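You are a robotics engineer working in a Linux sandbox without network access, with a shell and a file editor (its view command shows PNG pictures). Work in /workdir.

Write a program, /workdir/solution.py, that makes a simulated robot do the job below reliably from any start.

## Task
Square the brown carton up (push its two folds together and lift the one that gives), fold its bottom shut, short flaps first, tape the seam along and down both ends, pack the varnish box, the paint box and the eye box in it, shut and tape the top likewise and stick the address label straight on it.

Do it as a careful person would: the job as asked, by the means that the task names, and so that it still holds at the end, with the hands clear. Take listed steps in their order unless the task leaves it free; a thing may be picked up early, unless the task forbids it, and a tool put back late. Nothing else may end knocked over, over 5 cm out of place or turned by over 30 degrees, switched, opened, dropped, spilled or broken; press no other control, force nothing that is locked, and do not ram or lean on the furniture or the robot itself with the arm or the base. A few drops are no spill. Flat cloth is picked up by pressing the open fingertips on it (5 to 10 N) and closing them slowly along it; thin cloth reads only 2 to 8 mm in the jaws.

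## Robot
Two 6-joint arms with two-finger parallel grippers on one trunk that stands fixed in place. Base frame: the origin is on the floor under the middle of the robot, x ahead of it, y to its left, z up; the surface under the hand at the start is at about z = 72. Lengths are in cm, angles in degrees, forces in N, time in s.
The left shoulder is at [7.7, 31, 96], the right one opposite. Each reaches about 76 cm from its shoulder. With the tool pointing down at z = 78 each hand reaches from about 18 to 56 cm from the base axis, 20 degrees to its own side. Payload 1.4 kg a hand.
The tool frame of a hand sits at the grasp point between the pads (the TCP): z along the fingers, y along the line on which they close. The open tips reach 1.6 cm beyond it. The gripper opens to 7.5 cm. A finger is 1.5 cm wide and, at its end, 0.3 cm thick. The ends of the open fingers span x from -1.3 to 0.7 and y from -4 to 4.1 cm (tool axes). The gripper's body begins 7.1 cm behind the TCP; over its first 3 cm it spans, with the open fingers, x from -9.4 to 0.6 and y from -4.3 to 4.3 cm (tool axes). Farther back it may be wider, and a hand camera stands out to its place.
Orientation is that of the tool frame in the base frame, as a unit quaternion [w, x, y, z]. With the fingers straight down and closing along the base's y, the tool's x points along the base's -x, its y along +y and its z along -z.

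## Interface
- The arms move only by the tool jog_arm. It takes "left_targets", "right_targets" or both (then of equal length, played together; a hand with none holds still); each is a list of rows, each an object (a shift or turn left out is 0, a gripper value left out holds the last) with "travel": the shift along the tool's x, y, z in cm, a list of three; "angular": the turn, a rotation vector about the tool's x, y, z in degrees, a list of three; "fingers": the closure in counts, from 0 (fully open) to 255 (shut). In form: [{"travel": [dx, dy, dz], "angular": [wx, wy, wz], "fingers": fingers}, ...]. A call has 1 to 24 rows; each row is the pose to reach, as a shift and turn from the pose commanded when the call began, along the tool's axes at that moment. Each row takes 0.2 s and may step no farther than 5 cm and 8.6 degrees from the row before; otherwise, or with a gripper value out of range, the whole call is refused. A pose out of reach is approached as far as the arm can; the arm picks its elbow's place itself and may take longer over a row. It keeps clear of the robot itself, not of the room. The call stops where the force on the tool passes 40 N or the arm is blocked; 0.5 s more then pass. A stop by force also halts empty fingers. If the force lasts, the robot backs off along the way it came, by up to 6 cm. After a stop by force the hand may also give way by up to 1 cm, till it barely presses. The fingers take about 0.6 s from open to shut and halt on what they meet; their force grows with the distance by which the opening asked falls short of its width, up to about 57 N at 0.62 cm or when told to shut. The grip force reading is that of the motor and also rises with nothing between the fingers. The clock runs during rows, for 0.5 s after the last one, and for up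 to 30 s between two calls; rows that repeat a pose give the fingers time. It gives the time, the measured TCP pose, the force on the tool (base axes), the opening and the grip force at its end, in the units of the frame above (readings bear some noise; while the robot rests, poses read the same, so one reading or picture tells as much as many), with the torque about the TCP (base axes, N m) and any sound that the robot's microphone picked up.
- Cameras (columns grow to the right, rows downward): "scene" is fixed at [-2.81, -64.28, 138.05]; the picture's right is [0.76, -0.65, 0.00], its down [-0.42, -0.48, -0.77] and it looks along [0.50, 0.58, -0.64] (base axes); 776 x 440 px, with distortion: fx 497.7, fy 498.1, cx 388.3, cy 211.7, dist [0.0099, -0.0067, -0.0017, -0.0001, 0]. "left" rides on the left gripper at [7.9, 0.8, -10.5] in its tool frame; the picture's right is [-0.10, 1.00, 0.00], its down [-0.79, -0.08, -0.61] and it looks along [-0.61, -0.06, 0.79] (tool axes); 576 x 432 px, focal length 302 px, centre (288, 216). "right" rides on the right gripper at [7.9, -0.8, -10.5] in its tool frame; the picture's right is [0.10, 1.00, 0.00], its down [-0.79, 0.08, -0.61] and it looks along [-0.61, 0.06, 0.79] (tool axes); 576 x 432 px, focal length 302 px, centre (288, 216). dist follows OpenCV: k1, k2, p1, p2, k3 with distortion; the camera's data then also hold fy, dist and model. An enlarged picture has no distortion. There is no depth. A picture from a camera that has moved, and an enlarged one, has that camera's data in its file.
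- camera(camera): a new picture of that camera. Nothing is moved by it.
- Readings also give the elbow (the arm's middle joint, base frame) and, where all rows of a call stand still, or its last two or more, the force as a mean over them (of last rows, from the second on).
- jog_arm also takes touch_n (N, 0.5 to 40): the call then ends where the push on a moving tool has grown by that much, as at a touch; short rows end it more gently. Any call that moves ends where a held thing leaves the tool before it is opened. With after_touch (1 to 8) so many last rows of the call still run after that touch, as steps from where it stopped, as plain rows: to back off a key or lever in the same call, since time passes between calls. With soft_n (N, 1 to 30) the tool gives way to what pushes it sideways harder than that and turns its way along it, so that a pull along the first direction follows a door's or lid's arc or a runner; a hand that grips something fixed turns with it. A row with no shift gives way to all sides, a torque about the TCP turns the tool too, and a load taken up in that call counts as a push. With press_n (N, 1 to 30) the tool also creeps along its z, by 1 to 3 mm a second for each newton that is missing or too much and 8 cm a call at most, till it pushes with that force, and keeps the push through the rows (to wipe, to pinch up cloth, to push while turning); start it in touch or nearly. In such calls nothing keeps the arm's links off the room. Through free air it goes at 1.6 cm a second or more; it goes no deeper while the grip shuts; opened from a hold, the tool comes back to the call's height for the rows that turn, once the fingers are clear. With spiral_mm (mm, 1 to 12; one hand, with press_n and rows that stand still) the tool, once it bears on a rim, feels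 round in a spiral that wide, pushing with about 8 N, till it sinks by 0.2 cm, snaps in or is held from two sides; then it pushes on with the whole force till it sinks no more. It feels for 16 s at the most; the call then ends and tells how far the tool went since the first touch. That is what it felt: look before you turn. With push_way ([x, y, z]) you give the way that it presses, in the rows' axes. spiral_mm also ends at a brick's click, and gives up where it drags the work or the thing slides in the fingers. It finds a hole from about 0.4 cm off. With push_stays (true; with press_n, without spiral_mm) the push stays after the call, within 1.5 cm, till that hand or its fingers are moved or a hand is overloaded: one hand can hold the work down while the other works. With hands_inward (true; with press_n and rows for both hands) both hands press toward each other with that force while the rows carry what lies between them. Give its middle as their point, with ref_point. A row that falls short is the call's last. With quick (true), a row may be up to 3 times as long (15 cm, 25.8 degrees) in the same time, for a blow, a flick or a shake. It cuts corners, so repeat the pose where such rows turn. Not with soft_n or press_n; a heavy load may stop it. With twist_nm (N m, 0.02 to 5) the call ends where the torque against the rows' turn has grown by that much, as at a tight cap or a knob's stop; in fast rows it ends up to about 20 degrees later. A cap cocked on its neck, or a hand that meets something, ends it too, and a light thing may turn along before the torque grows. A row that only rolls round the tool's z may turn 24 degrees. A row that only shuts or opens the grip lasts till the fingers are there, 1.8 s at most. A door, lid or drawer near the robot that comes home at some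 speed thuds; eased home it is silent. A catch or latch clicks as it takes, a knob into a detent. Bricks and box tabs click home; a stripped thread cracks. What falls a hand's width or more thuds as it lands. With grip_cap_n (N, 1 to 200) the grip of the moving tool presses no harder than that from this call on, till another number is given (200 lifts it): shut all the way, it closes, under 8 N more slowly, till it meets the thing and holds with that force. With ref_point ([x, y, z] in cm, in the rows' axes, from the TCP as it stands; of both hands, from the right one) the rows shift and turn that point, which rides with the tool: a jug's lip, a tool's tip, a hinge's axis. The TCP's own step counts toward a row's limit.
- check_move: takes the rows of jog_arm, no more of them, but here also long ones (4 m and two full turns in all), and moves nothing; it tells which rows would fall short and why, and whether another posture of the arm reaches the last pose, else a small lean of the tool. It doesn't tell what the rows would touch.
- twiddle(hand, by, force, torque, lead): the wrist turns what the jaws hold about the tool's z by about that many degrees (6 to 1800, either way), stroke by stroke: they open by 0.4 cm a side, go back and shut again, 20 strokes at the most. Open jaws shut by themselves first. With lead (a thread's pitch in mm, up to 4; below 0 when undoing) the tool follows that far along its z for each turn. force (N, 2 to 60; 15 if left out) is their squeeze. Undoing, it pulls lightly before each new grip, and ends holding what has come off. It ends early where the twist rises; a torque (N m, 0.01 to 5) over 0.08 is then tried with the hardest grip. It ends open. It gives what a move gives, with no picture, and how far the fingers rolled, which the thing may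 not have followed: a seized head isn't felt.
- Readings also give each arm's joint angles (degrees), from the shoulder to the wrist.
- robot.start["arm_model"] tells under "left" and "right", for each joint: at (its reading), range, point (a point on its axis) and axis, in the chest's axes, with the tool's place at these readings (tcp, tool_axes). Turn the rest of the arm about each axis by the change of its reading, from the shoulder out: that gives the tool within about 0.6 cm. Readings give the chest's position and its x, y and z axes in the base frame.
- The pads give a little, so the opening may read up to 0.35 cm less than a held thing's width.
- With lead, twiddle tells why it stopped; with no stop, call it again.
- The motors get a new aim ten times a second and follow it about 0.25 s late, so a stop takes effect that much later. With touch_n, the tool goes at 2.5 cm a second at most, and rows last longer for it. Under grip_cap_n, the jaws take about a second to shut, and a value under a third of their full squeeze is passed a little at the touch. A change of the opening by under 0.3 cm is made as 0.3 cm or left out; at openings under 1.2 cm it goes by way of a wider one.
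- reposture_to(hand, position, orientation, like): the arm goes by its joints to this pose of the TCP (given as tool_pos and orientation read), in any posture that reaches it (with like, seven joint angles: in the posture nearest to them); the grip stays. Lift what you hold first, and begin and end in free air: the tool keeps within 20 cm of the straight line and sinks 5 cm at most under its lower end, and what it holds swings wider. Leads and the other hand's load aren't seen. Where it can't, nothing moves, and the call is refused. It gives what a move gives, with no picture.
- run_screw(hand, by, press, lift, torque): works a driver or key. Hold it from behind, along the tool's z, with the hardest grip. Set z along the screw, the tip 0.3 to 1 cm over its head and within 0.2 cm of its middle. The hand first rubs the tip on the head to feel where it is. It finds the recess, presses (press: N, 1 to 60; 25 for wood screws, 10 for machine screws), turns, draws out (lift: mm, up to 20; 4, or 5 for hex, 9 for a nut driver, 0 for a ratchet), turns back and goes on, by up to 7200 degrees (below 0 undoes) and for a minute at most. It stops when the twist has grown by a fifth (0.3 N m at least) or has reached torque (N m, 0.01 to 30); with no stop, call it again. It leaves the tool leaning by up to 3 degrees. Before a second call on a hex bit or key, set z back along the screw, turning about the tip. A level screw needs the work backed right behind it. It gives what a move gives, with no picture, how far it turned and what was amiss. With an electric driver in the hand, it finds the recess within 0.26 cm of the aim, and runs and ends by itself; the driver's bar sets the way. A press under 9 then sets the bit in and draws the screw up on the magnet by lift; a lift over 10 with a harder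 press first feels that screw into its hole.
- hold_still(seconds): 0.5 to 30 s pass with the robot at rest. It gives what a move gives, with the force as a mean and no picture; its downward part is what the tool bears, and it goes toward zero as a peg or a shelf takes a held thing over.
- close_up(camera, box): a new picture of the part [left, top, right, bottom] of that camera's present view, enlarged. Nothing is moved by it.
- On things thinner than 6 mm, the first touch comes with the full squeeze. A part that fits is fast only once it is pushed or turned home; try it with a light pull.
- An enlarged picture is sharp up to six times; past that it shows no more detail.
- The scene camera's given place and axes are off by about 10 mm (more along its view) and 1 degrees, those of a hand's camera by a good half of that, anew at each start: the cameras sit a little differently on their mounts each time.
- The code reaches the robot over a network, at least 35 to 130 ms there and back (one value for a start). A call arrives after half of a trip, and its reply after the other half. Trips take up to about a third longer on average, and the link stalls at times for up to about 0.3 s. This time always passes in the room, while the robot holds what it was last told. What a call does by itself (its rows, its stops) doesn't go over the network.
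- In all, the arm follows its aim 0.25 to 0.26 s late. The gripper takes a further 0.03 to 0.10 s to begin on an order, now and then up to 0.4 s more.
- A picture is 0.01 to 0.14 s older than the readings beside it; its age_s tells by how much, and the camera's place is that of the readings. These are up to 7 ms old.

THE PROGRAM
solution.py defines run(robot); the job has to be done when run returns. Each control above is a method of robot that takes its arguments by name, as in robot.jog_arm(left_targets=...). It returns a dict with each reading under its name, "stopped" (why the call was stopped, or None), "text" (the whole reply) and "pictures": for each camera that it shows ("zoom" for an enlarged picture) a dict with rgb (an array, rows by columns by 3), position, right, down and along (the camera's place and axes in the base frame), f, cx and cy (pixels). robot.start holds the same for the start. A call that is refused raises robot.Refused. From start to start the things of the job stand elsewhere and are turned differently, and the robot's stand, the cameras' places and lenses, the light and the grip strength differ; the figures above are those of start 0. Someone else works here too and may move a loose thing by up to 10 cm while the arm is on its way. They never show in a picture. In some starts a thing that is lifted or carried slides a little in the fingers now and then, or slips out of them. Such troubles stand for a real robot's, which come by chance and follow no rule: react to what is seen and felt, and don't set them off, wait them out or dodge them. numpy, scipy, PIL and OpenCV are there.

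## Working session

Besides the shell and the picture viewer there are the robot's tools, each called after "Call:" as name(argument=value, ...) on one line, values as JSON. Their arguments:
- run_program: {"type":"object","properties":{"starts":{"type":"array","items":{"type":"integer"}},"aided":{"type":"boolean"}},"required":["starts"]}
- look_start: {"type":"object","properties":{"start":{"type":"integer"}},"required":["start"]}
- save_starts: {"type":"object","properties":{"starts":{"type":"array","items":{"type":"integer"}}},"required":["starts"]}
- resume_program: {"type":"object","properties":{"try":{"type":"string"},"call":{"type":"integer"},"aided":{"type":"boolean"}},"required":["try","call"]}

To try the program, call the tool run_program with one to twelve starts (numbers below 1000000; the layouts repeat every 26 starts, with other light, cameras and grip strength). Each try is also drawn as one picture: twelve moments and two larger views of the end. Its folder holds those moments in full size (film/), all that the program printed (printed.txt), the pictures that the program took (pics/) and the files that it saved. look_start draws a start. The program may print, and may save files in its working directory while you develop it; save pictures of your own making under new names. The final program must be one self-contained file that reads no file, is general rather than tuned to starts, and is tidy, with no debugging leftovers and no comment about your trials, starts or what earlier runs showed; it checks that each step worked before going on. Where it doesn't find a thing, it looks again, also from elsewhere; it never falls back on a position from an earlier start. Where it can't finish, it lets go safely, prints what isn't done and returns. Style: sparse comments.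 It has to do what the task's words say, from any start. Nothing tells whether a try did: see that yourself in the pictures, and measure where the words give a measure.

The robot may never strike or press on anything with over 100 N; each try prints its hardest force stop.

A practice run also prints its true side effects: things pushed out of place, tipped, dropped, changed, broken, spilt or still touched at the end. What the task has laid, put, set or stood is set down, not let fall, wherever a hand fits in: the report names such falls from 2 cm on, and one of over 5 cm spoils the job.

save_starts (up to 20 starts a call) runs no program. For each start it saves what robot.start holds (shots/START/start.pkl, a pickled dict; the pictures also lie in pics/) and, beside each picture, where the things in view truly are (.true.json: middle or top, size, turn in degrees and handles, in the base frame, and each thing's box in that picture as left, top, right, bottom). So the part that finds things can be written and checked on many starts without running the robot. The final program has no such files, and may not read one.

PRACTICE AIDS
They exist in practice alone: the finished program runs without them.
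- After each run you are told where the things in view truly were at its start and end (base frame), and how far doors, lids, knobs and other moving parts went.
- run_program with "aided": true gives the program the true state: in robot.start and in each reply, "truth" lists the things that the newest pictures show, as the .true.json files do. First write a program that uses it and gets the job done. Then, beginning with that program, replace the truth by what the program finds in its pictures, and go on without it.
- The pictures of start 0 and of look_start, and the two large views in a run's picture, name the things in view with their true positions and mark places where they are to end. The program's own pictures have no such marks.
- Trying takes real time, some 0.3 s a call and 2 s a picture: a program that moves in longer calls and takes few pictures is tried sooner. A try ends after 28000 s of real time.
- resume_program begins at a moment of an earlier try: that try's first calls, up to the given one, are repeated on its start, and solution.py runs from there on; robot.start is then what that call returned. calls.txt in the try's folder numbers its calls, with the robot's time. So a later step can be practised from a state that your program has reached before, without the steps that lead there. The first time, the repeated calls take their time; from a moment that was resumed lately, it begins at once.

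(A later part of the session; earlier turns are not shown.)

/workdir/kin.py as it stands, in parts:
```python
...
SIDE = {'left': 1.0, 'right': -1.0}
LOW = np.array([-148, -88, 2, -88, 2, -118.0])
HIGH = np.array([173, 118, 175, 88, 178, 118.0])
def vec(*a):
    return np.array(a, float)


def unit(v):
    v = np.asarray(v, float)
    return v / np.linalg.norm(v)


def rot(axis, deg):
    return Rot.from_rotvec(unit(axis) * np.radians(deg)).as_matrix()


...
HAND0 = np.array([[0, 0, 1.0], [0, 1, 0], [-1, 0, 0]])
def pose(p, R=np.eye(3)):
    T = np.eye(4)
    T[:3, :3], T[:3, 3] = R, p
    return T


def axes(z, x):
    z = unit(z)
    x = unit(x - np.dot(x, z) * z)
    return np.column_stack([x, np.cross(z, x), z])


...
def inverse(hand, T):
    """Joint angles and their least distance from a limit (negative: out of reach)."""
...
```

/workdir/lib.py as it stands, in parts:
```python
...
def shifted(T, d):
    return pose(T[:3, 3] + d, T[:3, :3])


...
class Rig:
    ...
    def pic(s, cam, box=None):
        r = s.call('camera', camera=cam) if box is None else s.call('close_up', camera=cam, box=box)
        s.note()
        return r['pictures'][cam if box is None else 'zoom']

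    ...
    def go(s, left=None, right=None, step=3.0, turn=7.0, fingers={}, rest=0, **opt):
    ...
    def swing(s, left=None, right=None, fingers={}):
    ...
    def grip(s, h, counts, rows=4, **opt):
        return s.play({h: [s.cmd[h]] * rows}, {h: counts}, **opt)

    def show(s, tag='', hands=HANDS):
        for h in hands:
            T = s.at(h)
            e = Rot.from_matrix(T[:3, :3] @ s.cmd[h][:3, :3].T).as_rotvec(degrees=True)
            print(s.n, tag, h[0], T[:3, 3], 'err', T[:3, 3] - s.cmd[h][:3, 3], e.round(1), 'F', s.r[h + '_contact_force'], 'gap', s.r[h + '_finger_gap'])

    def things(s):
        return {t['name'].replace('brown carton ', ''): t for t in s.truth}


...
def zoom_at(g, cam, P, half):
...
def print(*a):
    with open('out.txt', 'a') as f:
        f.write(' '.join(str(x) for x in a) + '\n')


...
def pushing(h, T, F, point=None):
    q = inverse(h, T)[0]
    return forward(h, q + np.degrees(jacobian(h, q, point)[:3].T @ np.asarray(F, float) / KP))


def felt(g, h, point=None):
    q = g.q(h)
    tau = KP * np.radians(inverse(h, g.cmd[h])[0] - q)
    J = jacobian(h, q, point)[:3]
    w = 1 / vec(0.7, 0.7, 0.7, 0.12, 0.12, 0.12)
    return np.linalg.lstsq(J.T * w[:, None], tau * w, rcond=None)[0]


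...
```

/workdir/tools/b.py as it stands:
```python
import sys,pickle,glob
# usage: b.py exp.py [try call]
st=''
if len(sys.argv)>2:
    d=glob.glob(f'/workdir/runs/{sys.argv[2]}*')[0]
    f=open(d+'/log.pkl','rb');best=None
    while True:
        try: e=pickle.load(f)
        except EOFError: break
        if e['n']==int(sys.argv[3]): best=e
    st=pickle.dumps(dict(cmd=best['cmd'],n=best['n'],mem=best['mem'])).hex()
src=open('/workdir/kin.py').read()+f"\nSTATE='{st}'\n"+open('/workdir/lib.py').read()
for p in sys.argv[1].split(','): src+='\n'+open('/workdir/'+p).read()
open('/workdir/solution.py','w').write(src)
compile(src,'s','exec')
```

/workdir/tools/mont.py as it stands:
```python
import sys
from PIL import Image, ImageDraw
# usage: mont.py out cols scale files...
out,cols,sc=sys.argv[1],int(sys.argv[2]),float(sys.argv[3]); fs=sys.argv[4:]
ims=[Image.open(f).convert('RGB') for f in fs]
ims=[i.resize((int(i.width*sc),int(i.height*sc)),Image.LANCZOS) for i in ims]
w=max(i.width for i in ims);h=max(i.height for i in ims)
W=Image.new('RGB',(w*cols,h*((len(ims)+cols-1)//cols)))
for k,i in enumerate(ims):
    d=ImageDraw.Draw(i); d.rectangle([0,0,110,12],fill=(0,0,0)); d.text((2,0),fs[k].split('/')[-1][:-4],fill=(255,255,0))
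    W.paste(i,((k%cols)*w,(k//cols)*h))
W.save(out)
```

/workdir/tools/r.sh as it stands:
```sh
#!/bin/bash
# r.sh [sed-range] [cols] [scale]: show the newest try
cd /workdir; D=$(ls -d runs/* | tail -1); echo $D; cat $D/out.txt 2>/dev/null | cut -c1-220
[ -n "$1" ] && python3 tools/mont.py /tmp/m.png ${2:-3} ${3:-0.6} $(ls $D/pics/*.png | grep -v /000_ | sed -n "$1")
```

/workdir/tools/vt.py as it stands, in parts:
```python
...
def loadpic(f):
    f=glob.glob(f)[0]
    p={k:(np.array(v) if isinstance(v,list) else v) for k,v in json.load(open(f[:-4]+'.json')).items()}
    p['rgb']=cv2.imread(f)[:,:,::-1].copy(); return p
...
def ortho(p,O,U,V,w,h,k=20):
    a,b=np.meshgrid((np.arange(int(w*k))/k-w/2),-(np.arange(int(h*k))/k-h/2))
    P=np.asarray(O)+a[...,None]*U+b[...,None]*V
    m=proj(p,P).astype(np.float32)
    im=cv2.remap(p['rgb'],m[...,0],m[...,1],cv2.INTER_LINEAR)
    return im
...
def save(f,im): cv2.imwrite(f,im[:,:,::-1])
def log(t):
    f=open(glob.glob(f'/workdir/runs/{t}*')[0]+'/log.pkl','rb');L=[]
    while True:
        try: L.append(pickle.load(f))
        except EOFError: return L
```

View /tmp/m.png

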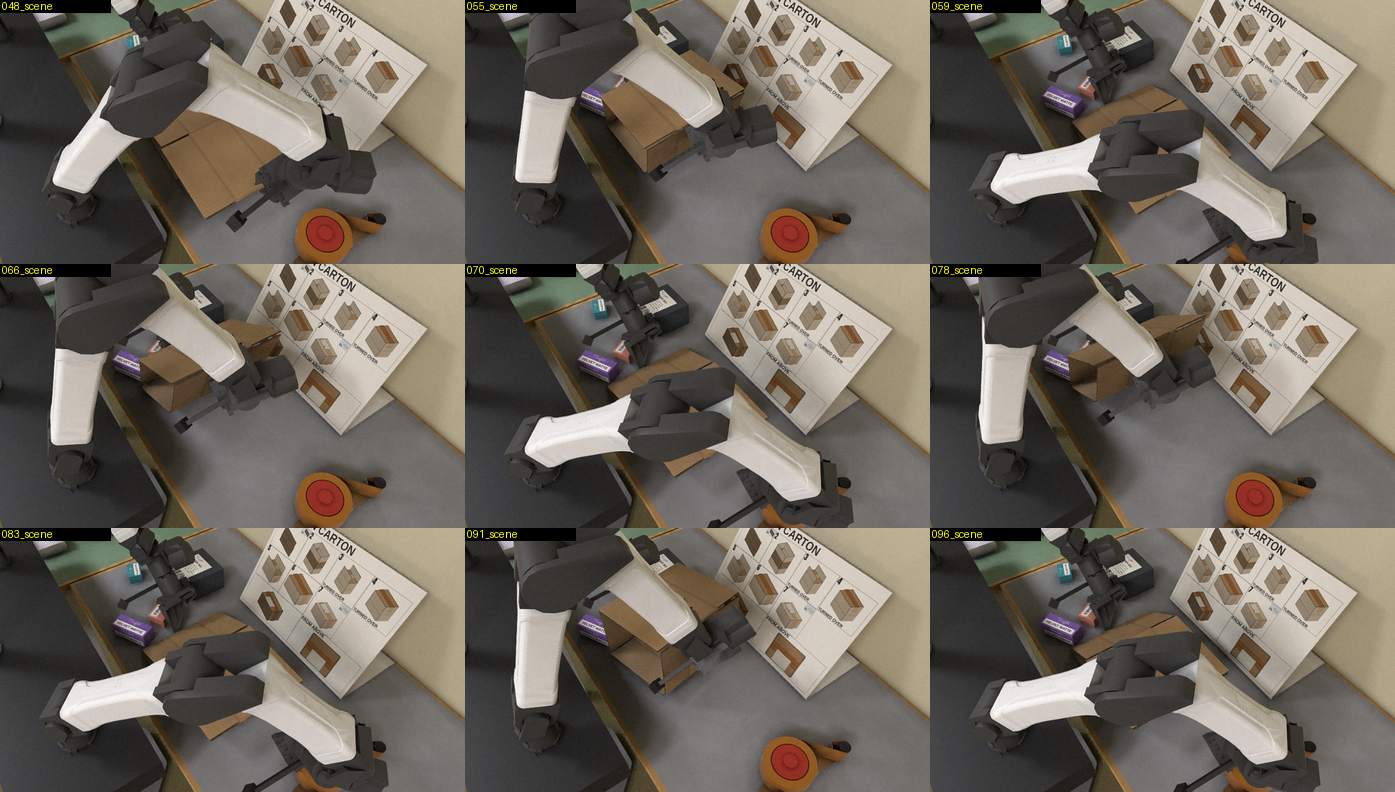

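```bash
cd /workdir
cat > /tmp/a.py <<'E'
import sys; sys.path.insert(0,'tools')
from vt import *
for s in range(26):
    T={}
    for f in glob.glob(f'shots/{s}/pics/*.true.json'):
        for t in json.load(open(f))['things']: T[t['name']]=t
    c=T.get('brown carton') ; i=T['brown carton inside']
    R=rot(Z,i['yaw']+90); O=vec(*i['top'][:2],72)+4.5*R[:,0]
    out=f"{s:2d} O {O[:2]} yaw {i['yaw']+90:4.0f}"
    for n in ['red tape gun','address label','leaflet','varnish box','paint box','eye box']:
        if n in T:
            t=T[n]; out+=f" |{n[:3]} {(R.T@(np.array(t['centre'])-O))[:2].round(0)} {t['yaw']-i['yaw']-90:.0f}"
    print(out)
E
python3 /tmp/a.py; grep -h "tape gun" runs/016*/pics/*.true.json 2>/dev/null | head -1; python3 - <<'E'
import sys; sys.path.insert(0,'/workdir/tools')
from vt import *
for e in log('016'):
    for t in e['r'].get('truth') or []:
        if 'gun' in t['name']: print(t); raise SystemExit
E
```

```text
 0 O [ 45.12 -16.18] yaw  -32 |add [ 1. 26.] -45 |var [-21.  15.] 127 |pai [-12.  21.] 158 |eye [-20.  31.] 95
 1 O [ 33.6 -14.9] yaw    0 |add [24. 23.] -68 |lea [ 30. -11.] -92 |var [13. 30.] 96 |pai [-6. 35.] -146 |eye [-1. 16.] 19
 2 O [ 51.13 -21.26] yaw   20 |add [10. 22.] -124 |var [ 1. 31.] -151 |pai [19. 37.] 62 |eye [ 9. 42.] 5
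 3 O [ 43.2  -11.66] yaw   12 |add [27. 25.] -103 |var [16. 33.] -25 |pai [15. 19.] -96 |eye [22. 13.] -166
 4 O [ 38.8 -14.5] yaw    0 |add [12. 26.] -90 |lea [30. -8.] -90 |var [-7. 43.] 90 |pai [-12.  18.] -145 |eye [-11.  34.] -170
 5 O [ 44.1  -29.96] yaw   -2 |add [10. 32.] -88 |var [-15.  30.] 92 |pai [-2. 23.] -97 |eye [ 3. 43.] 165
 6 O [ 45.   -24.42] yaw    1 |add [15. 34.] -92 |var [ 1. 38.] 143 |pai [-11.  39.] -101 |eye [-4. 21.] -172
 7 O [ 49.6  -18.64] yaw    2 |add [12. 30.] -121 |var [-8. 21.] -91 |pai [11. 43.] -9 |eye [-2. 30.] 162
 8 O [ 43.8 -19.5] yaw    0 |add [12. 26.] -90 |var [-12.  22.] -90 |pai [ 4. 26.] 90 |eye [-13.  35.] 61
 9 O [48.92 -8.88] yaw  -32 |add [-10.  20.] -76 |var [-31.  26.] -62 |pai [-17.  14.] -57 |eye [-19.  30.] 125
10 O [ 39.7  -13.86] yaw   -2 |add [ 8. 42.] -100 |var [-10.  30.] -83 |pai [10. 26.] 75 |eye [ 2. 27.] -91
11 O [ 36.2  -22.36] yaw   12 |add [21. 22.] -88 |var [-3. 20.] -191 |pai [ 9. 44.] -187 |eye [12. 20.] -93
12 O [ 43.2  -21.72] yaw    1 |add [18. 28.] -91 |var [-7. 33.] 139 |pai [-3. 19.] -155 |eye [-4. 45.] 107
13 O [36.33 -5.72] yaw   10 |add [25. 18.] -89 |lea [ 29. -14.] -99 |var [ 1. 29.] -17 |pai [ 6. 18.] 75 |eye [13. 31.] -168
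14 O [39.76 -0.23] yaw   -8 |add [ 7. 23.] -82 |var [-15.  16.] -82 |pai [-6. 17.] -82 |eye [-5. 27.] -119
15 O [ 46.9  -17.42] yaw    1 |add [21. 27.] -120 |var [-6. 20.] -90 |pai [ 9. 28.] 169 |eye [-1. 40.] -135
16 O [ 45.9  -14.96] yaw   -2 |add [18. 31.] -105 |var [-3. 29.] 23 |pai [-5. 20.] 6 |eye [-10.  44.] -115
17 O [ 44.2  -21.82] yaw    1 |add [10. 27.] -101 |var [-14.  19.] -50 |pai [-2. 19.] -50 |eye [-11.  37.] -35
18 O [36.58 -6.1 ] yaw   25 |add [27. 26.] -83 |var [ 4. 20.] 63 |pai [16. 15.] 113 |eye [12. 36.] 87
19 O [43.27 -9.95] yaw    7 |add [20. 21.] -62 |var [ 6. 33.] -128 |pai [ 2. 19.] 4 |eye [-7. 23.] 162
20 O [ 42.58 -10.39] yaw   13 |add [30. 17.] -91 |var [ 4. 31.] -61 |pai [25. 36.] -140 |eye [11. 18.] -30
21 O [38.8 -9.5] yaw    0 |add [12. 26.] -90 |var [ 5. 40.] -133 |pai [ 8. 16.] 173 |eye [-10.  38.] 164
22 O [ 46.4  -10.14] yaw    2 |add [21. 26.] -104 |var [ 2. 26.] 122 |pai [11. 26.] 96 |eye [ 4. 42.] -77
23 O [48.19 -0.71] yaw   -4 |add [ 9. 23.] -101 |var [-2. 23.] -99 |pai [ 3. 38.] -100 |eye [-11.  36.] 149
24 O [ 43.38 -13.  ] yaw   25 |add [28. 18.] -97 |var [14. 22.] -158 |pai [ 8. 34.] -119 |eye [20. 35.] -11
25 O [ 38.8 -19.5] yaw    0 |add [12. 26.] -90 |var [-11.  18.] -62 |pai [-0. 18.] -148 |eye [-0. 41.] 71
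{'name': 'red tape gun', 'centre': [40.2, -59.6, 74.9], 'size': [30.7, 12.5, 5.8], 'yaw': 10.0, 'tilt': 0, 'foot_top_z': [72.0, 77.8], 'handles': [[31.3, -62.9, 74.9]]}
```

```bash
cd /workdir; cat > /tmp/a.py <<'E'
import sys; sys.path.insert(0,'tools')
from vt import *
ims=[]
for s in range(26):
    p=loadpic(f'shots/{s}/pics/000_scene.png')
    k=2.0
    im=ortho(p,vec(45,-20,74),-Y,X,130,80,k)
    for y in range(-80,46,20):
        cv2.line(im,(int((65-(y+20))*k),0),(int((65-(y+20))*k),6),(0,255,0))
    for x in range(20,81,20):
        cv2.line(im,(0,int((40-(x-45))*k)),(6,int((40-(x-45))*k)),(0,255,0))
    cv2.circle(im,(int((65+10)*k),int((40+39)*k)),3,(255,255,0),-1)
    cv2.putText(im,str(s),(8,20),0,0.5,(255,255,0)); ims.append(im)
ims+= [ims[0]*0]*4
save('/tmp/m.png',np.vstack([np.hstack(ims[i:i+5]) for i in range(0,30,5)]))
E
python3 /tmp/a.py
```

```text
(no output)
```

View /tmp/m.png

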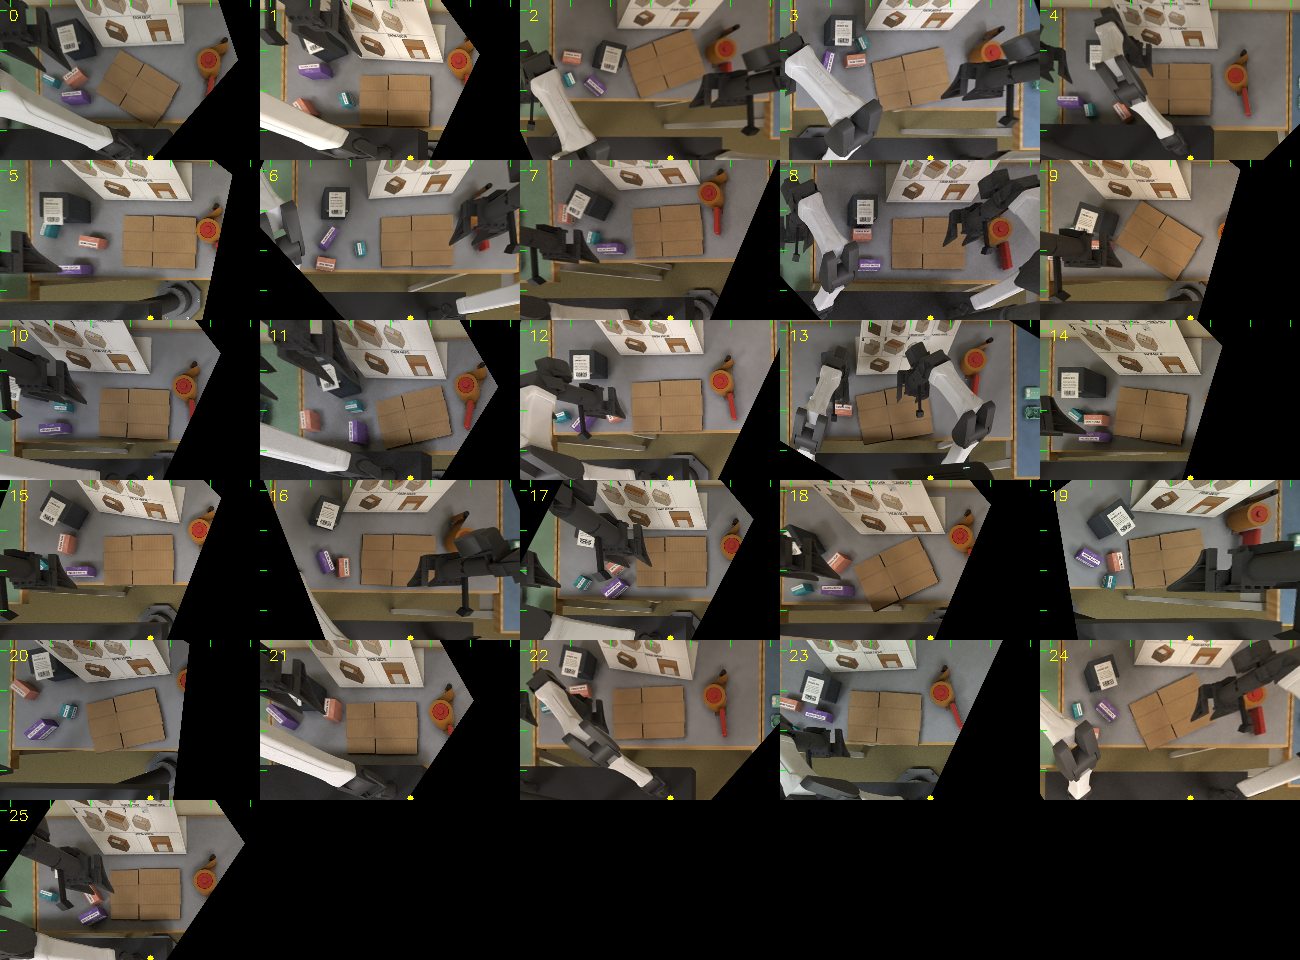

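```bash
cd /workdir; cat > /tmp/s.py <<'E'
import sys,math; sys.path.insert(0,'tools')
from vt import *
def inv(s,p,R):
    w=p-R@vec(4.4,0,16.63)-vec(6,30*s,96)
    yaw=math.atan2(w[1],w[0]);c,n=math.cos(yaw),math.sin(yaw)
    M=np.array([[c,n,0],[-n,c,0],[0,0,1]])@R@HAND0.T
    side=math.asin(max(-1,min(1,M[1,0])));pitch=math.atan2(-M[2,0],M[0,0]);roll=math.atan2(-M[1,2],M[1,1])
    r,h=math.hypot(w[0],w[1])-2-7.4*math.cos(pitch),w[2]+7.4*math.sin(pitch)
    d,fore=math.hypot(r,h),math.hypot(24.5,6)
    bend=math.acos(max(-1,min(1,(d*d-26.4**2-fore**2)/(2*26.4*fore))))
    q2=math.degrees(math.atan2(r,h)-math.atan2(fore*math.sin(bend),26.4+fore*math.cos(bend)))
    q3=math.degrees(bend+math.atan2(6,24.5))
    q=vec(-s*math.degrees(yaw),q2,q3,math.degrees(pitch)-q2-q3+90,90+s*math.degrees(side),-s*math.degrees(roll))
    return q,min((q-LOW).min(),(HIGH-q).min(),(26.4+fore-.3-d)*8)
def grasp(kind,ga,ug):
    c,s=math.cos(math.radians(ga)),math.sin(math.radians(ga))
    z=vec(s,0,-c); x=vec(c,0,s)*(1 if kind=='A' else -1)
    return pose(vec(ug,-1.7,0),axes(z,x))
def gun(P,t,phi):
    c,s=math.cos(math.radians(phi)),math.sin(math.radians(phi))
    u=-(t*c+Z*s); v=-(t*s-Z*c); R=np.column_stack([u,v,np.cross(u,v)])
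    return pose(P-R@vec(14.1,-5,0),R)
def path(C,yaw,top):
    t=vec(math.cos(math.radians(yaw)),math.sin(math.radians(yaw)),0)
    return [gun(vec(*C,top+dz)+t*a,t,phi) for a,dz,phi in [(-11.75,-6,112),(-11.75,1,108),(0,1.25,70),(11.75,1,38),(11.75,-6,38),(12.5,-6,60)]]
if __name__=='__main__':
  for kind in 'AB':
    res=[]
    for yaw in range(-180,180,15):
        best=(-99,)
        for cx in (38,44):
          for cy in (-35,-25,-15,-5):
            Ps=path((cx,cy),yaw,82.1)+path((cx,cy),yaw,89.6)
            for ga in (-20,0,15,30,45):
              for ug in (-5,-11):
                H=grasp(kind,ga,ug); m=99
                for G in Ps:
                    T=G@H; m=min(m,inv(-1,T[:3,3],T[:3,:3])[1])
                    if m<best[0]: break
                if m>best[0]: best=(round(m,1),cx,cy,ga,ug)
        print(kind,yaw,best)
E
time python3 /tmp/s.py
```

```text
A -180 (np.float64(-17.5), 38, -5, 0, -11)
A -165 (-99,)
A -150 (-99,)
A -135 (-99,)
A -120 (-99,)
A -105 (-83.1, 38, -35, 45, -5)
A -90 (-88.2, 38, -25, 45, -5)
A -75 (np.float64(-96.9), 38, -25, -20, -5)
A -60 (-99,)
A -45 (-99,)
A -30 (-99,)
A -15 (-99,)
A 0 (-99,)
A 15 (-99,)
A 30 (np.float64(-27.0), 38, -35, 0, -11)
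A 45 (np.float64(-1.7), 44, -35, 0, -11)
A 60 (np.float64(13.1), 44, -35, 15, -5)
A 75 (np.float64(22.7), 44, -35, 0, -11)
A 90 (np.float64(28.4), 44, -35, 15, -5)
A 105 (np.float64(28.4), 44, -25, 15, -5)
A 120 (np.float64(32.2), 44, -15, 15, -5)
A 135 (np.float64(33.7), 44, -5, 15, -11)
A 150 (np.float64(24.1), 38, -5, 15, -11)
A 165 (np.float64(2.7), 38, -5, 15, -5)
B -180 (-46.7, 38, -15, 15, -5)
B -165 (-84.7, 38, -5, 15, -5)
B -150 (-99,)
B -135 (-99,)
B -120 (-99,)
B -105 (-83.2, 38, -35, 15, -5)
B -90 (-87.3, 38, -25, 15, -5)
B -75 (-93.8, 38, -25, 15, -5)
B -60 (np.float64(-98.8), 38, -15, -20, -11)
B -45 (-99,)
B -30 (-99,)
B -15 (-99,)
B 0 (-99,)
B 15 (-72.1, 38, -35, 15, -5)
B 30 (-65.4, 38, -35, 30, -5)
B 45 (np.float64(-48.0), 44, -35, 15, -11)
B 60 (np.float64(-44.0), 38, -35, 0, -11)
B 75 (np.float64(-40.0), 44, -35, -20, -11)
B 90 (np.float64(-40.0), 44, -25, -20, -11)
B 105 (np.float64(-38.5), 44, -15, -20, -11)
B 120 (np.float64(-31.8), 44, -35, 15, -11)
B 135 (np.float64(-31.8), 44, -25, 15, -11)
B 150 (np.float64(-29.0), 44, -15, 30, -5)
B 165 (np.float64(-30.6), 38, -5, 30, -5)
real	0m0.680s
user	0m0.854s
sys	0m0.028s
```

```bash
cd /workdir; cp /tmp/s.py tools/reach.py; cat >> lib.py <<'E'


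def cam_mount(h):
    s = SIDE[h]
    along = unit([-0.61, -0.06 * s, 0.79])
    right = unit(vec(-0.10 * s, 1, 0) - along * (vec(-0.10 * s, 1, 0) @ along))
    return pose(vec(7.9, 0.8 * s, -10.5), np.column_stack([right, np.cross(along, right), along]))


def viewpoint(h, eye, target):
    best = None
    R0 = axes(vec(*target) - eye, vec(0.01, 1, 0.02))
    for a in range(0, 360, 10):
        T = pose(eye, R0 @ rot(Z, a)) @ np.linalg.inv(cam_mount(h))
        q, room = inverse(h, T)
        score = min(room, 25) - abs(q[5]) / 20
        if best is None or score > best[0]:
            best = score, T
    return best[1]


def gun_grasp(kind, ga, ug, wg=0.0):
    c, s = np.cos(np.radians(ga)), np.sin(np.radians(ga))
    return pose(vec(ug, -1.7, wg), axes(vec(s, 0, -c), vec(c, 0, s) * (1 if kind == 'A' else -1)))


def gun_pose(P, t, phi):
    c, s = np.cos(np.radians(phi)), np.sin(np.radians(phi))
    u, v = -(t * c + Z * s), -(t * s - Z * c)
    R = np.column_stack([u, v, np.cross(u, v)])
    return pose(P - R @ vec(14.1, -5, 0), R)
E
cat > exp/e1.py <<'E'
def run(robot):
    g = Rig(robot)
    G = pose([40.2, -59.6, 74.9], rot(Z, 11))
    H = gun_grasp('A', 0, -6.5, -0.7)
    T = G @ H
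    print(inverse('right', T))
    g.swing(right=shifted(T, [0, 0, 12]), left=viewpoint('left', vec(28, 5, 100), vec(38, -30, 80)))
    g.pic('right')
    g.go(right=T, step=2, rest=2); g.show('at', ['right']); g.pic('right')
    g.grip('right', 255, 6); g.show('shut', ['right'])
    g.go(right=shifted(T, [0, 0, 14]), step=1.5, rest=3); g.show('up', ['right']); print(felt(g, 'right')); g.pic('right'); g.pic('scene'); print(g.things().get('red tape gun'))
    at = lambda y, z, phi: gun_pose(vec(39, y, z), Y, phi) @ H
    g.swing(right=at(-41, 82, 90)); g.show('vert', ['right']); g.pic('scene'); print(g.things().get('red tape gun')); g.pic('left'); print(gun_pose(vec(39, -41, 82), Y, 90))
    def rep(tag):
        g.show(tag, ['right']); print('   felt', felt(g, 'right')); zoom_at(g, 'left', g.at('right')[:3, :3] @ (np.linalg.inv(H) @ vec(12, -3, 0, 1))[:3] + g.at('right')[:3, 3], 110)
        t = g.things(); print('   ', t.get('red tape gun', {}).get('centre'), t.get('brown carton', {}).get('centre'), [k for k in t if 'tape' in k])
    g.go(right=at(-41, 75.5, 80), step=1.5, rest=2); rep('near')
    g.go(right=at(-41, 73.3, 80), step=1, rest=2); rep('press')
    g.go(right=at(-35, 73.3, 80), step=1, rest=2); rep('roll')
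    g.go(right=at(-27, 73.3, 80), step=1, rest=2); rep('roll'); g.pic('scene')
    g.go(right=at(-22, 77, 80), step=1, rest=2); rep('lift'); g.pic('scene')
    g.go(right=at(-22, 77, 100), step=1, rest=2); rep('tilt')
    g.go(right=at(-22, 79, 115), step=1, rest=2); rep('tilt')
    g.go(right=at(-22, 83, 115), step=1, rest=2); rep('up'); g.pic('scene')
E
python3 tools/b.py exp/e1.py
```

```text
(no output)
```

Call:
run_program(starts=[25], aided=true)

```text
start 25: the program ran to its end; ended at 36 s after 39 calls; force stops 0; side effects: order gun is still touched; picture: runs/017_start25/film.png
truly, at the start (base frame, cm): brown carton middle [38.8, -19.5, 72.2], turned -90.0 degrees; varnish box middle [27.7, -1.8, 74.1], turned -62.0 degrees; brown carton inside top [34.3, -19.5, 79.8], turned -90.0 degrees; paint box middle [38.4, -1.2, 73.6], turned -148.0 degrees; eye box middle [38.5, 21.2, 73.4], turned 71.0 degrees; address label middle [50.3, 7.0, 79.5], turned -90.0 degrees; brown carton left bottom flap middle [30.3, -16.5, 72.8], turned to 0.0 degrees (shut 90.0, open 0.0); brown carton front bottom flap middle [29.9, -19.5, 72.2], turned to 0.0 degrees (shut 90.0, open 0.0); brown carton left wall middle [38.8, -16.5, 72.8], turned to 2.0 degrees (shut 90.0, open 0.0); brown carton back bottom flap middle [29.9, -34.5, 73.1], turned to 0.0 degrees (shut 90.0, open 0.0); brown carton back wall middle [38.8, -34.5, 73.1], turned to 178.0 degrees (shut 90.0, open 0.0); brown carton left top flap middle [47.3, -16.5, 72.8], turned to 0.0 degrees (shut 90.0, open 0.0); brown carton right bottom flap middle [30.3, -37.5, 72.4], turned to -0.0 degrees (shut 90.0, open 0.0); brown carton front top flap middle [47.7, -19.5, 72.2],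 turned to 0.0 degrees (shut 90.0, open 0.0); brown carton right wall middle [38.8, -37.5, 72.4], turned to 2.0 degrees (shut 90.0, open 0.0); brown carton back top flap middle [47.7, -34.5, 73.1], turned to 0.0 degrees (shut 90.0, open 0.0)
truly, at the end (base frame, cm): brown carton middle [38.8, -19.5, 72.2], turned -90.0 degrees; varnish box middle [27.7, -1.8, 74.1], turned -62.0 degrees; brown carton inside top [34.3, -19.5, 79.8], turned -90.0 degrees; paint box middle [38.4, -1.2, 73.6], turned -148.0 degrees; eye box middle [38.5, 21.2, 73.4], turned 71.0 degrees; address label middle [50.3, 7.0, 79.5], turned -90.0 degrees; red tape gun middle [38.1, -39.1, 90.5], turned 108.0 degrees; brown carton back wall middle [38.8, -34.5, 73.1], turned to 178.0 degrees (shut 90.0, open 0.0); brown carton left bottom flap middle [30.3, -16.5, 72.8], turned to 0.0 degrees (shut 90.0, open 0.0); brown carton right wall middle [38.8, -37.5, 72.4], turned to 2.0 degrees (shut 90.0, open 0.0); brown carton left wall middle [38.8, -16.5, 72.8], turned to 2.0 degrees (shut 90.0, open 0.0); brown carton back top flap middle [47.7, -34.5, 73.1], turned to 0.0 degrees (shut 90.0, open 0.0); brown carton right top flap middle [47.3, -37.5, 72.4], turned to 0.0 degrees (shut 90.0, open 0.0); brown carton right bottom flap middle [30.3, -37.5, 72.4], turned to 0.0 degrees (shut 90.0, open 0.0); brown carton back bottom flap middle [29.9, -34.5, 73.1], turned to 0.0 degrees (shut 90.0, open 0.0); brown carton front bottom flap middle [29.9, -19.5, 72.2], turned to 0.0 degrees (shut 90.0, open 0.0)
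truly, parts that move: brown carton left bottom flap turns from 90 (shut) to 0 (open) degrees: 0 at the start, 0 to 0 on the way, 0 at the end; brown carton front bottom flap turns from 90 (shut) to 0 (open) degrees: 0 at the start, 0 to 0 on the way, 0 at the end; brown carton left wall turns from 90 (shut) to 0 (open) degrees: 2 at the start, 2 to 2 on the way, 2 at the end; brown carton back bottom flap turns from 90 (shut) to 0 (open) degrees: 0 at the start, 0 to 0 on the way, 0 at the end; brown carton back wall turns from 90 (shut) to 0 (open) degrees: 178 at the start, 178 to 178 on the way, 178 at the end; brown carton left top flap turns from 90 (shut) to 0 (open) degrees: 0 at the start, 0 to 0 on the way, 0 at the end; brown carton right bottom flap turns from 90 (shut) to 0 (open) degrees: -0 at the start, -0 to -0 on the way, 0 at the end; brown carton front top flap turns from 90 (shut) to 0 (open) degrees: 0 at the start, 0 to 0 on the way, -0 at the end
```

```bash
cd /workdir; tools/r.sh; python3 tools/mont.py /tmp/m.png 3 0.6 $(ls runs/017*/pics/*zoom.png)
```

```text
runs/017_start25
(array([-54.46,  46.99,  95.49,  37.52,  90.  , 114.54]), np.float64(3.457519710564938))
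3 at r [ 34.43 -62.65  74.77] err [ 0.29 -0.14  0.57] [-0.6 -0.2  0.4] F [0.0, 0.7, 0.7] gap 7.49
5 shut r [ 34.55 -63.11  74.76] err [ 0.41 -0.6   0.56] [-1.6 -0.5  0.3] F [0.5, 1.0, 2.1] gap 2.18
6 up r [ 33.38 -61.98  85.95] err [-0.76  0.53 -2.25] [ 1.5  3.4 -0.1] F [0.4, 0.6, -5.3] gap 2.18
[-0.17  0.42  8.15]
{'name': 'red tape gun', 'centre': [38.3, -57.4, 85.8], 'size': [30.7, 12.5, 5.8], 'yaw': 15.0, 'tilt': 5, 'foot_top_z': [81.7, 89.9], 'handles': [[29.8, -61.6, 86.2]]}
10 vert r [ 39.26 -44.35  99.44] err [-0.44 -0.05 -3.16] [ 5.3  5.3 -1.1] F [1.7, -3.2, -6.2] gap 2.18
{'name': 'red tape gun', 'centre': [38.0, -45.7, 92.9], 'size': [30.7, 12.5, 5.8], 'yaw': 158.0, 'tilt': 81, 'foot_top_z': [77.0, 108.8], 'handles': [[39.6, -44.5, 102.2]]}
[[ -0.   -0.   -1.   39. ]
 [ -0.   -1.    0.  -46. ]
 [ -1.    0.    0.   96.1]
 [  0.    0.    0.    1. ]]
13 near r [ 39.46 -40.49  94.96] err [-0.24  0.18 -1.4 ] [ 3.2  3.3 -0.1] F [-1.2, -1.1, 1.1] gap 2.18
   felt [-3.42 -0.04  3.84]
    [38.4, -43.0, 88.9] [38.8, -19.5, 72.5] ['red tape gun']
16 press r [ 39.96 -40.74  94.81] err [ 0.26 -0.07  0.65] [ 0.7 -0.9 -0.2] F [-0.1, -0.9, 3.3] gap 2.18
   felt [-2.41  0.02  0.54]
    [39.4, -43.4, 89.0] [38.8, -19.5, 72.5] ['red tape gun']
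REACH right [-12.9    0.15 175.02 -85.16  77.1  -10.  ] -0.01689487811833601
19 roll r [ 39.98 -35.15  95.02] err [ 0.28 -0.48  0.86] [-0.2 -2.2 -0.5] F [1.2, -2.6, -1.7] gap 2.18
   felt [-0.73  0.13 -1.36]
    [39.5, -38.1, 89.2] [38.8, -19.5, 72.5] ['red tape gun']
22 roll r [ 40.1  -33.83  95.08] err [ 0.4  -7.16  0.92] [-0.1 -2.2 -0.6] F [1.2, -2.3, -1.1] gap 2.18
   felt [ 12.82 -10.65  -3.93]
    [39.6, -36.8, 89.2] [38.8, -19.5, 72.5] ['red tape gun']
26 lift r [ 39.09 -28.54  95.21] err [-0.61 -6.87 -2.65] [-0.1  4.9  0.3] F [0.1, -2.1, -4.8] gap 2.18
   felt [ 21.92 -10.64  -2.21]
    [37.8, -31.8, 89.4] [38.8, -19.5, 72.2] ['red tape gun']
30 tilt r [ 39.07 -35.35  94.35] err [-0.63 -6.52 -2.36] [1.8 4.9 0. ] F [-1.2, 2.8, -2.2] gap 2.18
   felt [ 43.39  -8.18 -11.54]
    [37.9, -36.1, 87.7] [38.8, -19.5, 72.2] ['red tape gun']
33 tilt r [ 38.96 -39.96  93.61] err [-0.74 -6.26 -2.67] [ 2.5  5.4 -0.5] F [-2.3, 1.7, -1.3] gap 2.18
   felt [42.46 -2.77 -9.25]
    [37.9, -38.9, 87.0] [38.8, -19.5, 72.2] ['red tape gun']
36 up r [ 39.23 -40.12  97.23] err [-0.47 -6.42 -3.05] [ 2.4  5.4 -0.6] F [0.2, 2.0, -6.8] gap 2.18
   felt [ 45.4   -2.35 -12.02]
    [38.1, -39.1, 90.5] [38.8, -19.5, 72.2] ['red tape gun']
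```

View /tmp/m.png

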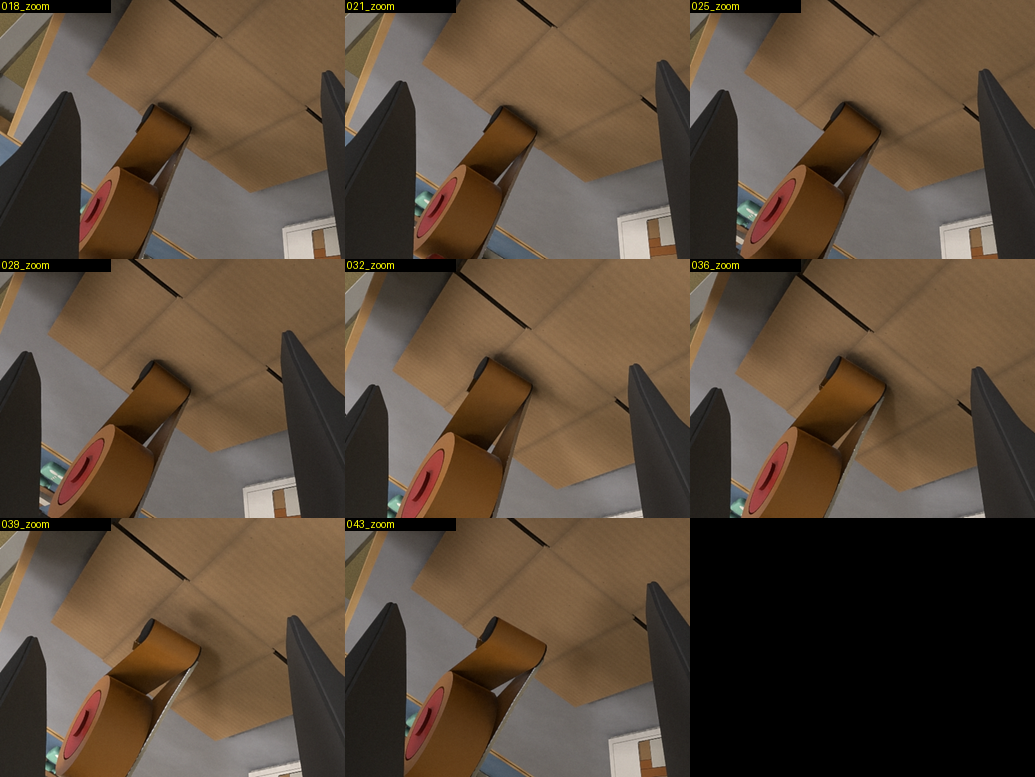

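```bash
cd /workdir; D=runs/017_start25/pics; ls $D/*.png | tr '\n' ' '; python3 tools/mont.py /tmp/m.png 2 0.9 $D/004_right.png $D/009_right.png $D/028_zoom.png $(ls $D/*scene.png | sed -n 4p)
```

```text
runs/017_start25/pics/000_left.png runs/017_start25/pics/000_right.png runs/017_start25/pics/000_scene.png runs/017_start25/pics/003_right.png runs/017_start25/pics/005_right.png runs/017_start25/pics/009_right.png runs/017_start25/pics/010_scene.png runs/017_start25/pics/014_scene.png runs/017_start25/pics/015_left.png runs/017_start25/pics/017_left.png runs/017_start25/pics/018_zoom.png runs/017_start25/pics/020_left.png runs/017_start25/pics/021_zoom.png runs/017_start25/pics/024_left.png runs/017_start25/pics/025_zoom.png runs/017_start25/pics/027_left.png runs/017_start25/pics/028_zoom.png runs/017_start25/pics/029_scene.png runs/017_start25/pics/031_left.png runs/017_start25/pics/032_zoom.png runs/017_start25/pics/033_scene.png runs/017_start25/pics/035_left.png runs/017_start25/pics/036_zoom.png runs/017_start25/pics/038_left.png runs/017_start25/pics/039_zoom.png runs/017_start25/pics/042_left.png runs/017_start25/pics/043_zoom.png runs/017_start25/pics/044_scene.png Traceback (most recent call last):
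  File "/workdir/tools/mont.py", line 5, in <module>
    ims=[Image.open(f).convert('RGB') for f in fs]
         ~~~~~~~~~~^^^
    fp = builtins.open(filename, "rb")
FileNotFoundError: [Errno 2] No such file or directory: 'runs/017_start25/pics/004_right.png'
```

View /tmp/m.png

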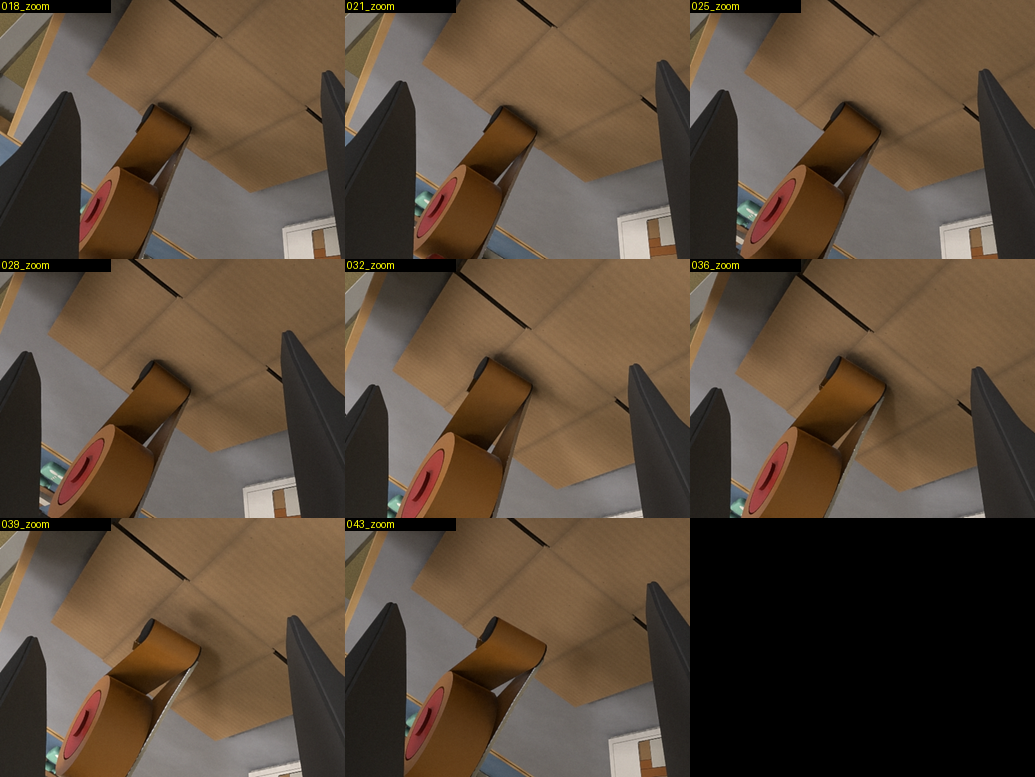

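```bash
cd /workdir; D=runs/017_start25/pics; python3 tools/mont.py /tmp/m.png 2 0.9 $D/005_right.png $D/009_right.png $D/028_zoom.png $D/029_scene.png
```

```text
(no output)
```

View /tmp/m.png

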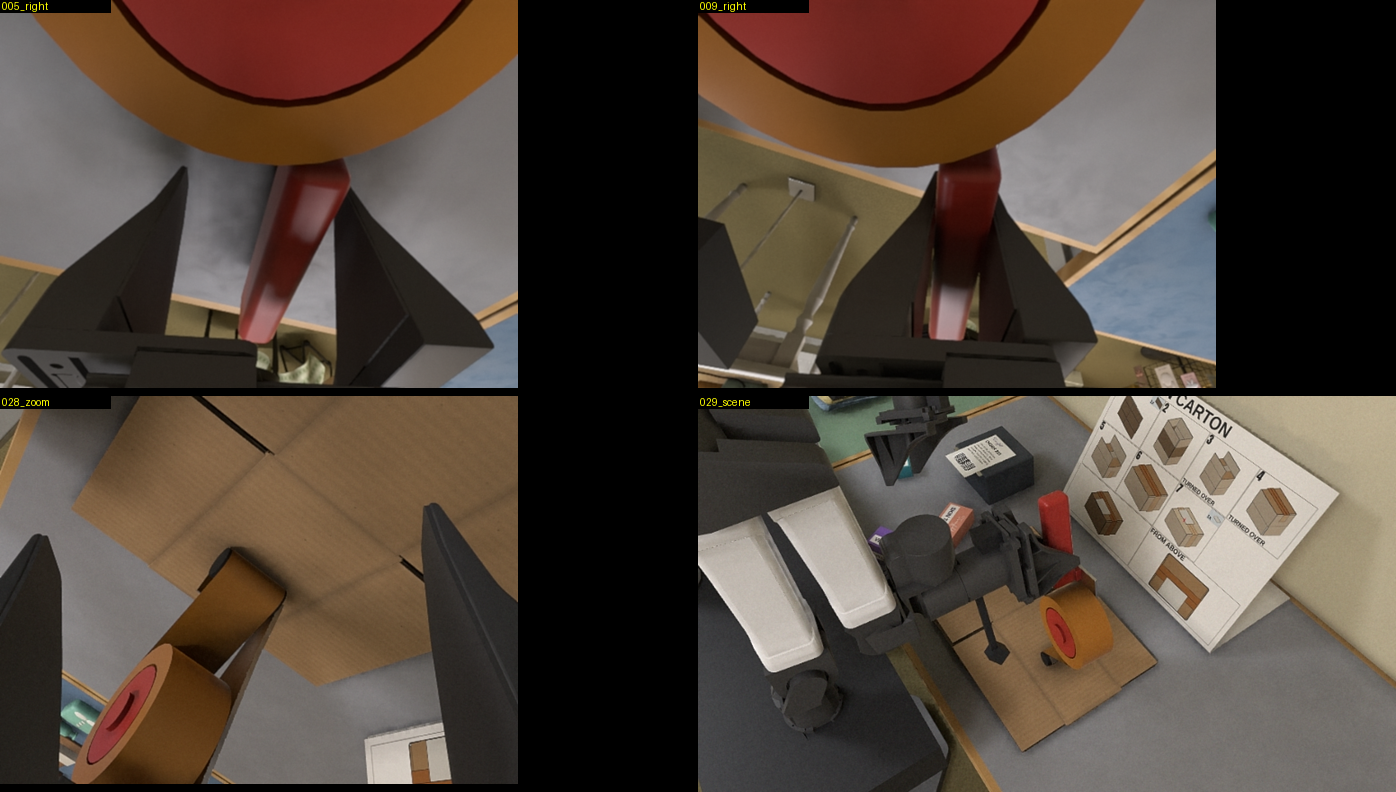

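```bash
cd /workdir; cat > exp/e1.py <<'E'
def run(robot):
    g = Rig(robot)
    H = gun_grasp('A', 0, -6.5, -0.7)
    def at(y, z, phi, F=0, x=42):
        G = gun_pose(vec(x, y, z), Y, phi)
        T = pushing('right', G @ H, [0, 0, 6.5], (G @ vec(2, 0, 0, 1))[:3])
        return pushing('right', T, [0, 0, -F], vec(x, y, z))
    def rep(tag):
        g.show(tag, ['right']); P = (g.at('right') @ np.linalg.inv(H) @ vec(14.1, -5, 0, 1))[:3]; print('   roller', P, 'felt', felt(g, 'right', P)); zoom_at(g, 'left', P, 110)
        t = g.things(); c = t.get('red tape gun', {}); print('   ', c.get('centre'), c.get('yaw'), c.get('tilt'), t.get('brown carton', {}).get('centre'), [k for k in t if 'tape' in k], g.r.get('sound'))
    g.go(right=at(-34, 79, 50), step=1.5, rest=2); rep('near')
    g.go(right=at(-34, 74.3, 50, 6), step=1, rest=2); rep('press')
    g.go(right=at(-34, 74.3, 50, 16), step=1, rest=2); rep('press')
    g.go(right=at(-26, 74.3, 50, 16), step=1, rest=2); rep('roll')
    g.go(right=at(-20, 74.3, 80, 16), step=1, rest=2); rep('roll'); g.pic('scene')
    g.go(right=at(-15, 78, 80), step=1, rest=2); rep('lift')
    g.go(right=at(-15, 78, 100), step=1, rest=2); rep('tilt')
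    g.go(right=at(-15, 80, 115), step=1, rest=2); rep('tilt')
    g.go(right=at(-15, 85, 115), step=1, rest=2); rep('up'); g.pic('scene')
E
python3 tools/b.py exp/e1.py 017 10
```

```text
(no output)
```

Call:
resume_program(try="017_start25", call=10, aided=true)

```text
start 25: the program ran to its end; ended at 44 s after 29 calls; force stops 0; side effects: order gun is still touched; picture: runs/018_start25/film.png
truly, at the start (base frame, cm): brown carton middle [38.8, -19.5, 72.2], turned -90.0 degrees; varnish box middle [27.7, -1.8, 74.1], turned -62.0 degrees; brown carton inside top [34.3, -19.5, 79.8], turned -90.0 degrees; paint box middle [38.4, -1.2, 73.6], turned -148.0 degrees; eye box middle [38.5, 21.2, 73.4], turned 71.0 degrees; address label middle [50.3, 7.0, 79.5], turned -90.0 degrees; brown carton left bottom flap middle [30.3, -16.5, 72.8], turned to 0.0 degrees (shut 90.0, open 0.0); brown carton front bottom flap middle [29.9, -19.5, 72.2], turned to 0.0 degrees (shut 90.0, open 0.0); brown carton left wall middle [38.8, -16.5, 72.8], turned to 2.0 degrees (shut 90.0, open 0.0); brown carton back bottom flap middle [29.9, -34.5, 73.1], turned to 0.0 degrees (shut 90.0, open 0.0); brown carton back wall middle [38.8, -34.5, 73.1], turned to 178.0 degrees (shut 90.0, open 0.0); brown carton left top flap middle [47.3, -16.5, 72.8], turned to 0.0 degrees (shut 90.0, open 0.0); brown carton right bottom flap middle [30.3, -37.5, 72.4], turned to -0.0 degrees (shut 90.0, open 0.0); brown carton front top flap middle [47.7, -19.5, 72.2], turned to 0.0 degrees (shut 90.0, open 0.0); brown carton right wall middle [38.8, -37.5, 72.4], turned to 2.0 degrees (shut 90.0, open 0.0); brown carton back top flap middle [47.7, -34.5, 73.1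], turned to 0.0 degrees (shut 90.0, open 0.0)
truly, at the end (base frame, cm): brown carton middle [38.8, -19.5, 72.2], turned -90.0 degrees; varnish box middle [27.7, -1.8, 74.1], turned -62.0 degrees; brown carton inside top [34.3, -19.5, 79.8], turned -90.0 degrees; paint box middle [38.4, -1.2, 73.6], turned -148.0 degrees; red tape gun middle [43.0, -25.9, 100.2], turned 83.0 degrees; brown carton left bottom flap middle [30.3, -16.5, 72.8], turned to 0.0 degrees (shut 90.0, open 0.0); brown carton left wall middle [38.8, -16.5, 72.8], turned to 2.0 degrees (shut 90.0, open 0.0); brown carton front bottom flap middle [29.9, -19.5, 72.2], turned to 0.0 degrees (shut 90.0, open 0.0); brown carton left top flap middle [47.3, -16.5, 72.8], turned to 0.0 degrees (shut 90.0, open 0.0); brown carton front top flap middle [47.7, -19.5, 72.2], turned to 0.0 degrees (shut 90.0, open 0.0); label feeder middle [52.9, 7.0, 75.7], turned -90.0 degrees; brown carton back top flap middle [47.7, -34.5, 73.1], turned to 0.0 degrees (shut 90.0, open 0.0); brown carton back wall middle [38.8, -34.5, 73.1], turned to 178.0 degrees (shut 90.0, open 0.0); brown carton right top flap middle [47.3, -37.5, 72.4], turned to 0.0 degrees (shut 90.0, open 0.0); brown carton right wall middle [38.8, -37.5, 72.4], turned to 2.0 degrees (shut 90.0, open 0.0); leaflet middle [69.2, -27.0, 85.3], turned -90.0 degrees
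truly, parts that move: brown carton left bottom flap turns from 90 (shut) to 0 (open) degrees: 0 at the start, 0 to 0 on the way, 0 at the end; brown carton front bottom flap turns from 90 (shut) to 0 (open) degrees: 0 at the start, 0 to 0 on the way, 0 at the end; brown carton left wall turns from 90 (shut) to 0 (open) degrees: 2 at the start, 2 to 2 on the way, 2 at the end; brown carton back bottom flap turns from 90 (shut) to 0 (open) degrees: 0 at the start, 0 to 0 on the way, 0 at the end; brown carton back wall turns from 90 (shut) to 0 (open) degrees: 178 at the start, 178 to 178 on the way, 178 at the end; brown carton left top flap turns from 90 (shut) to 0 (open) degrees: 0 at the start, 0 to 0 on the way, 0 at the end; brown carton right bottom flap turns from 90 (shut) to 0 (open) degrees: -0 at the start, -0 to -0 on the way, -0 at the end; brown carton front top flap turns from 90 (shut) to 0 (open) degrees: 0 at the start, 0 to 0 on the way, 0 at the end
```

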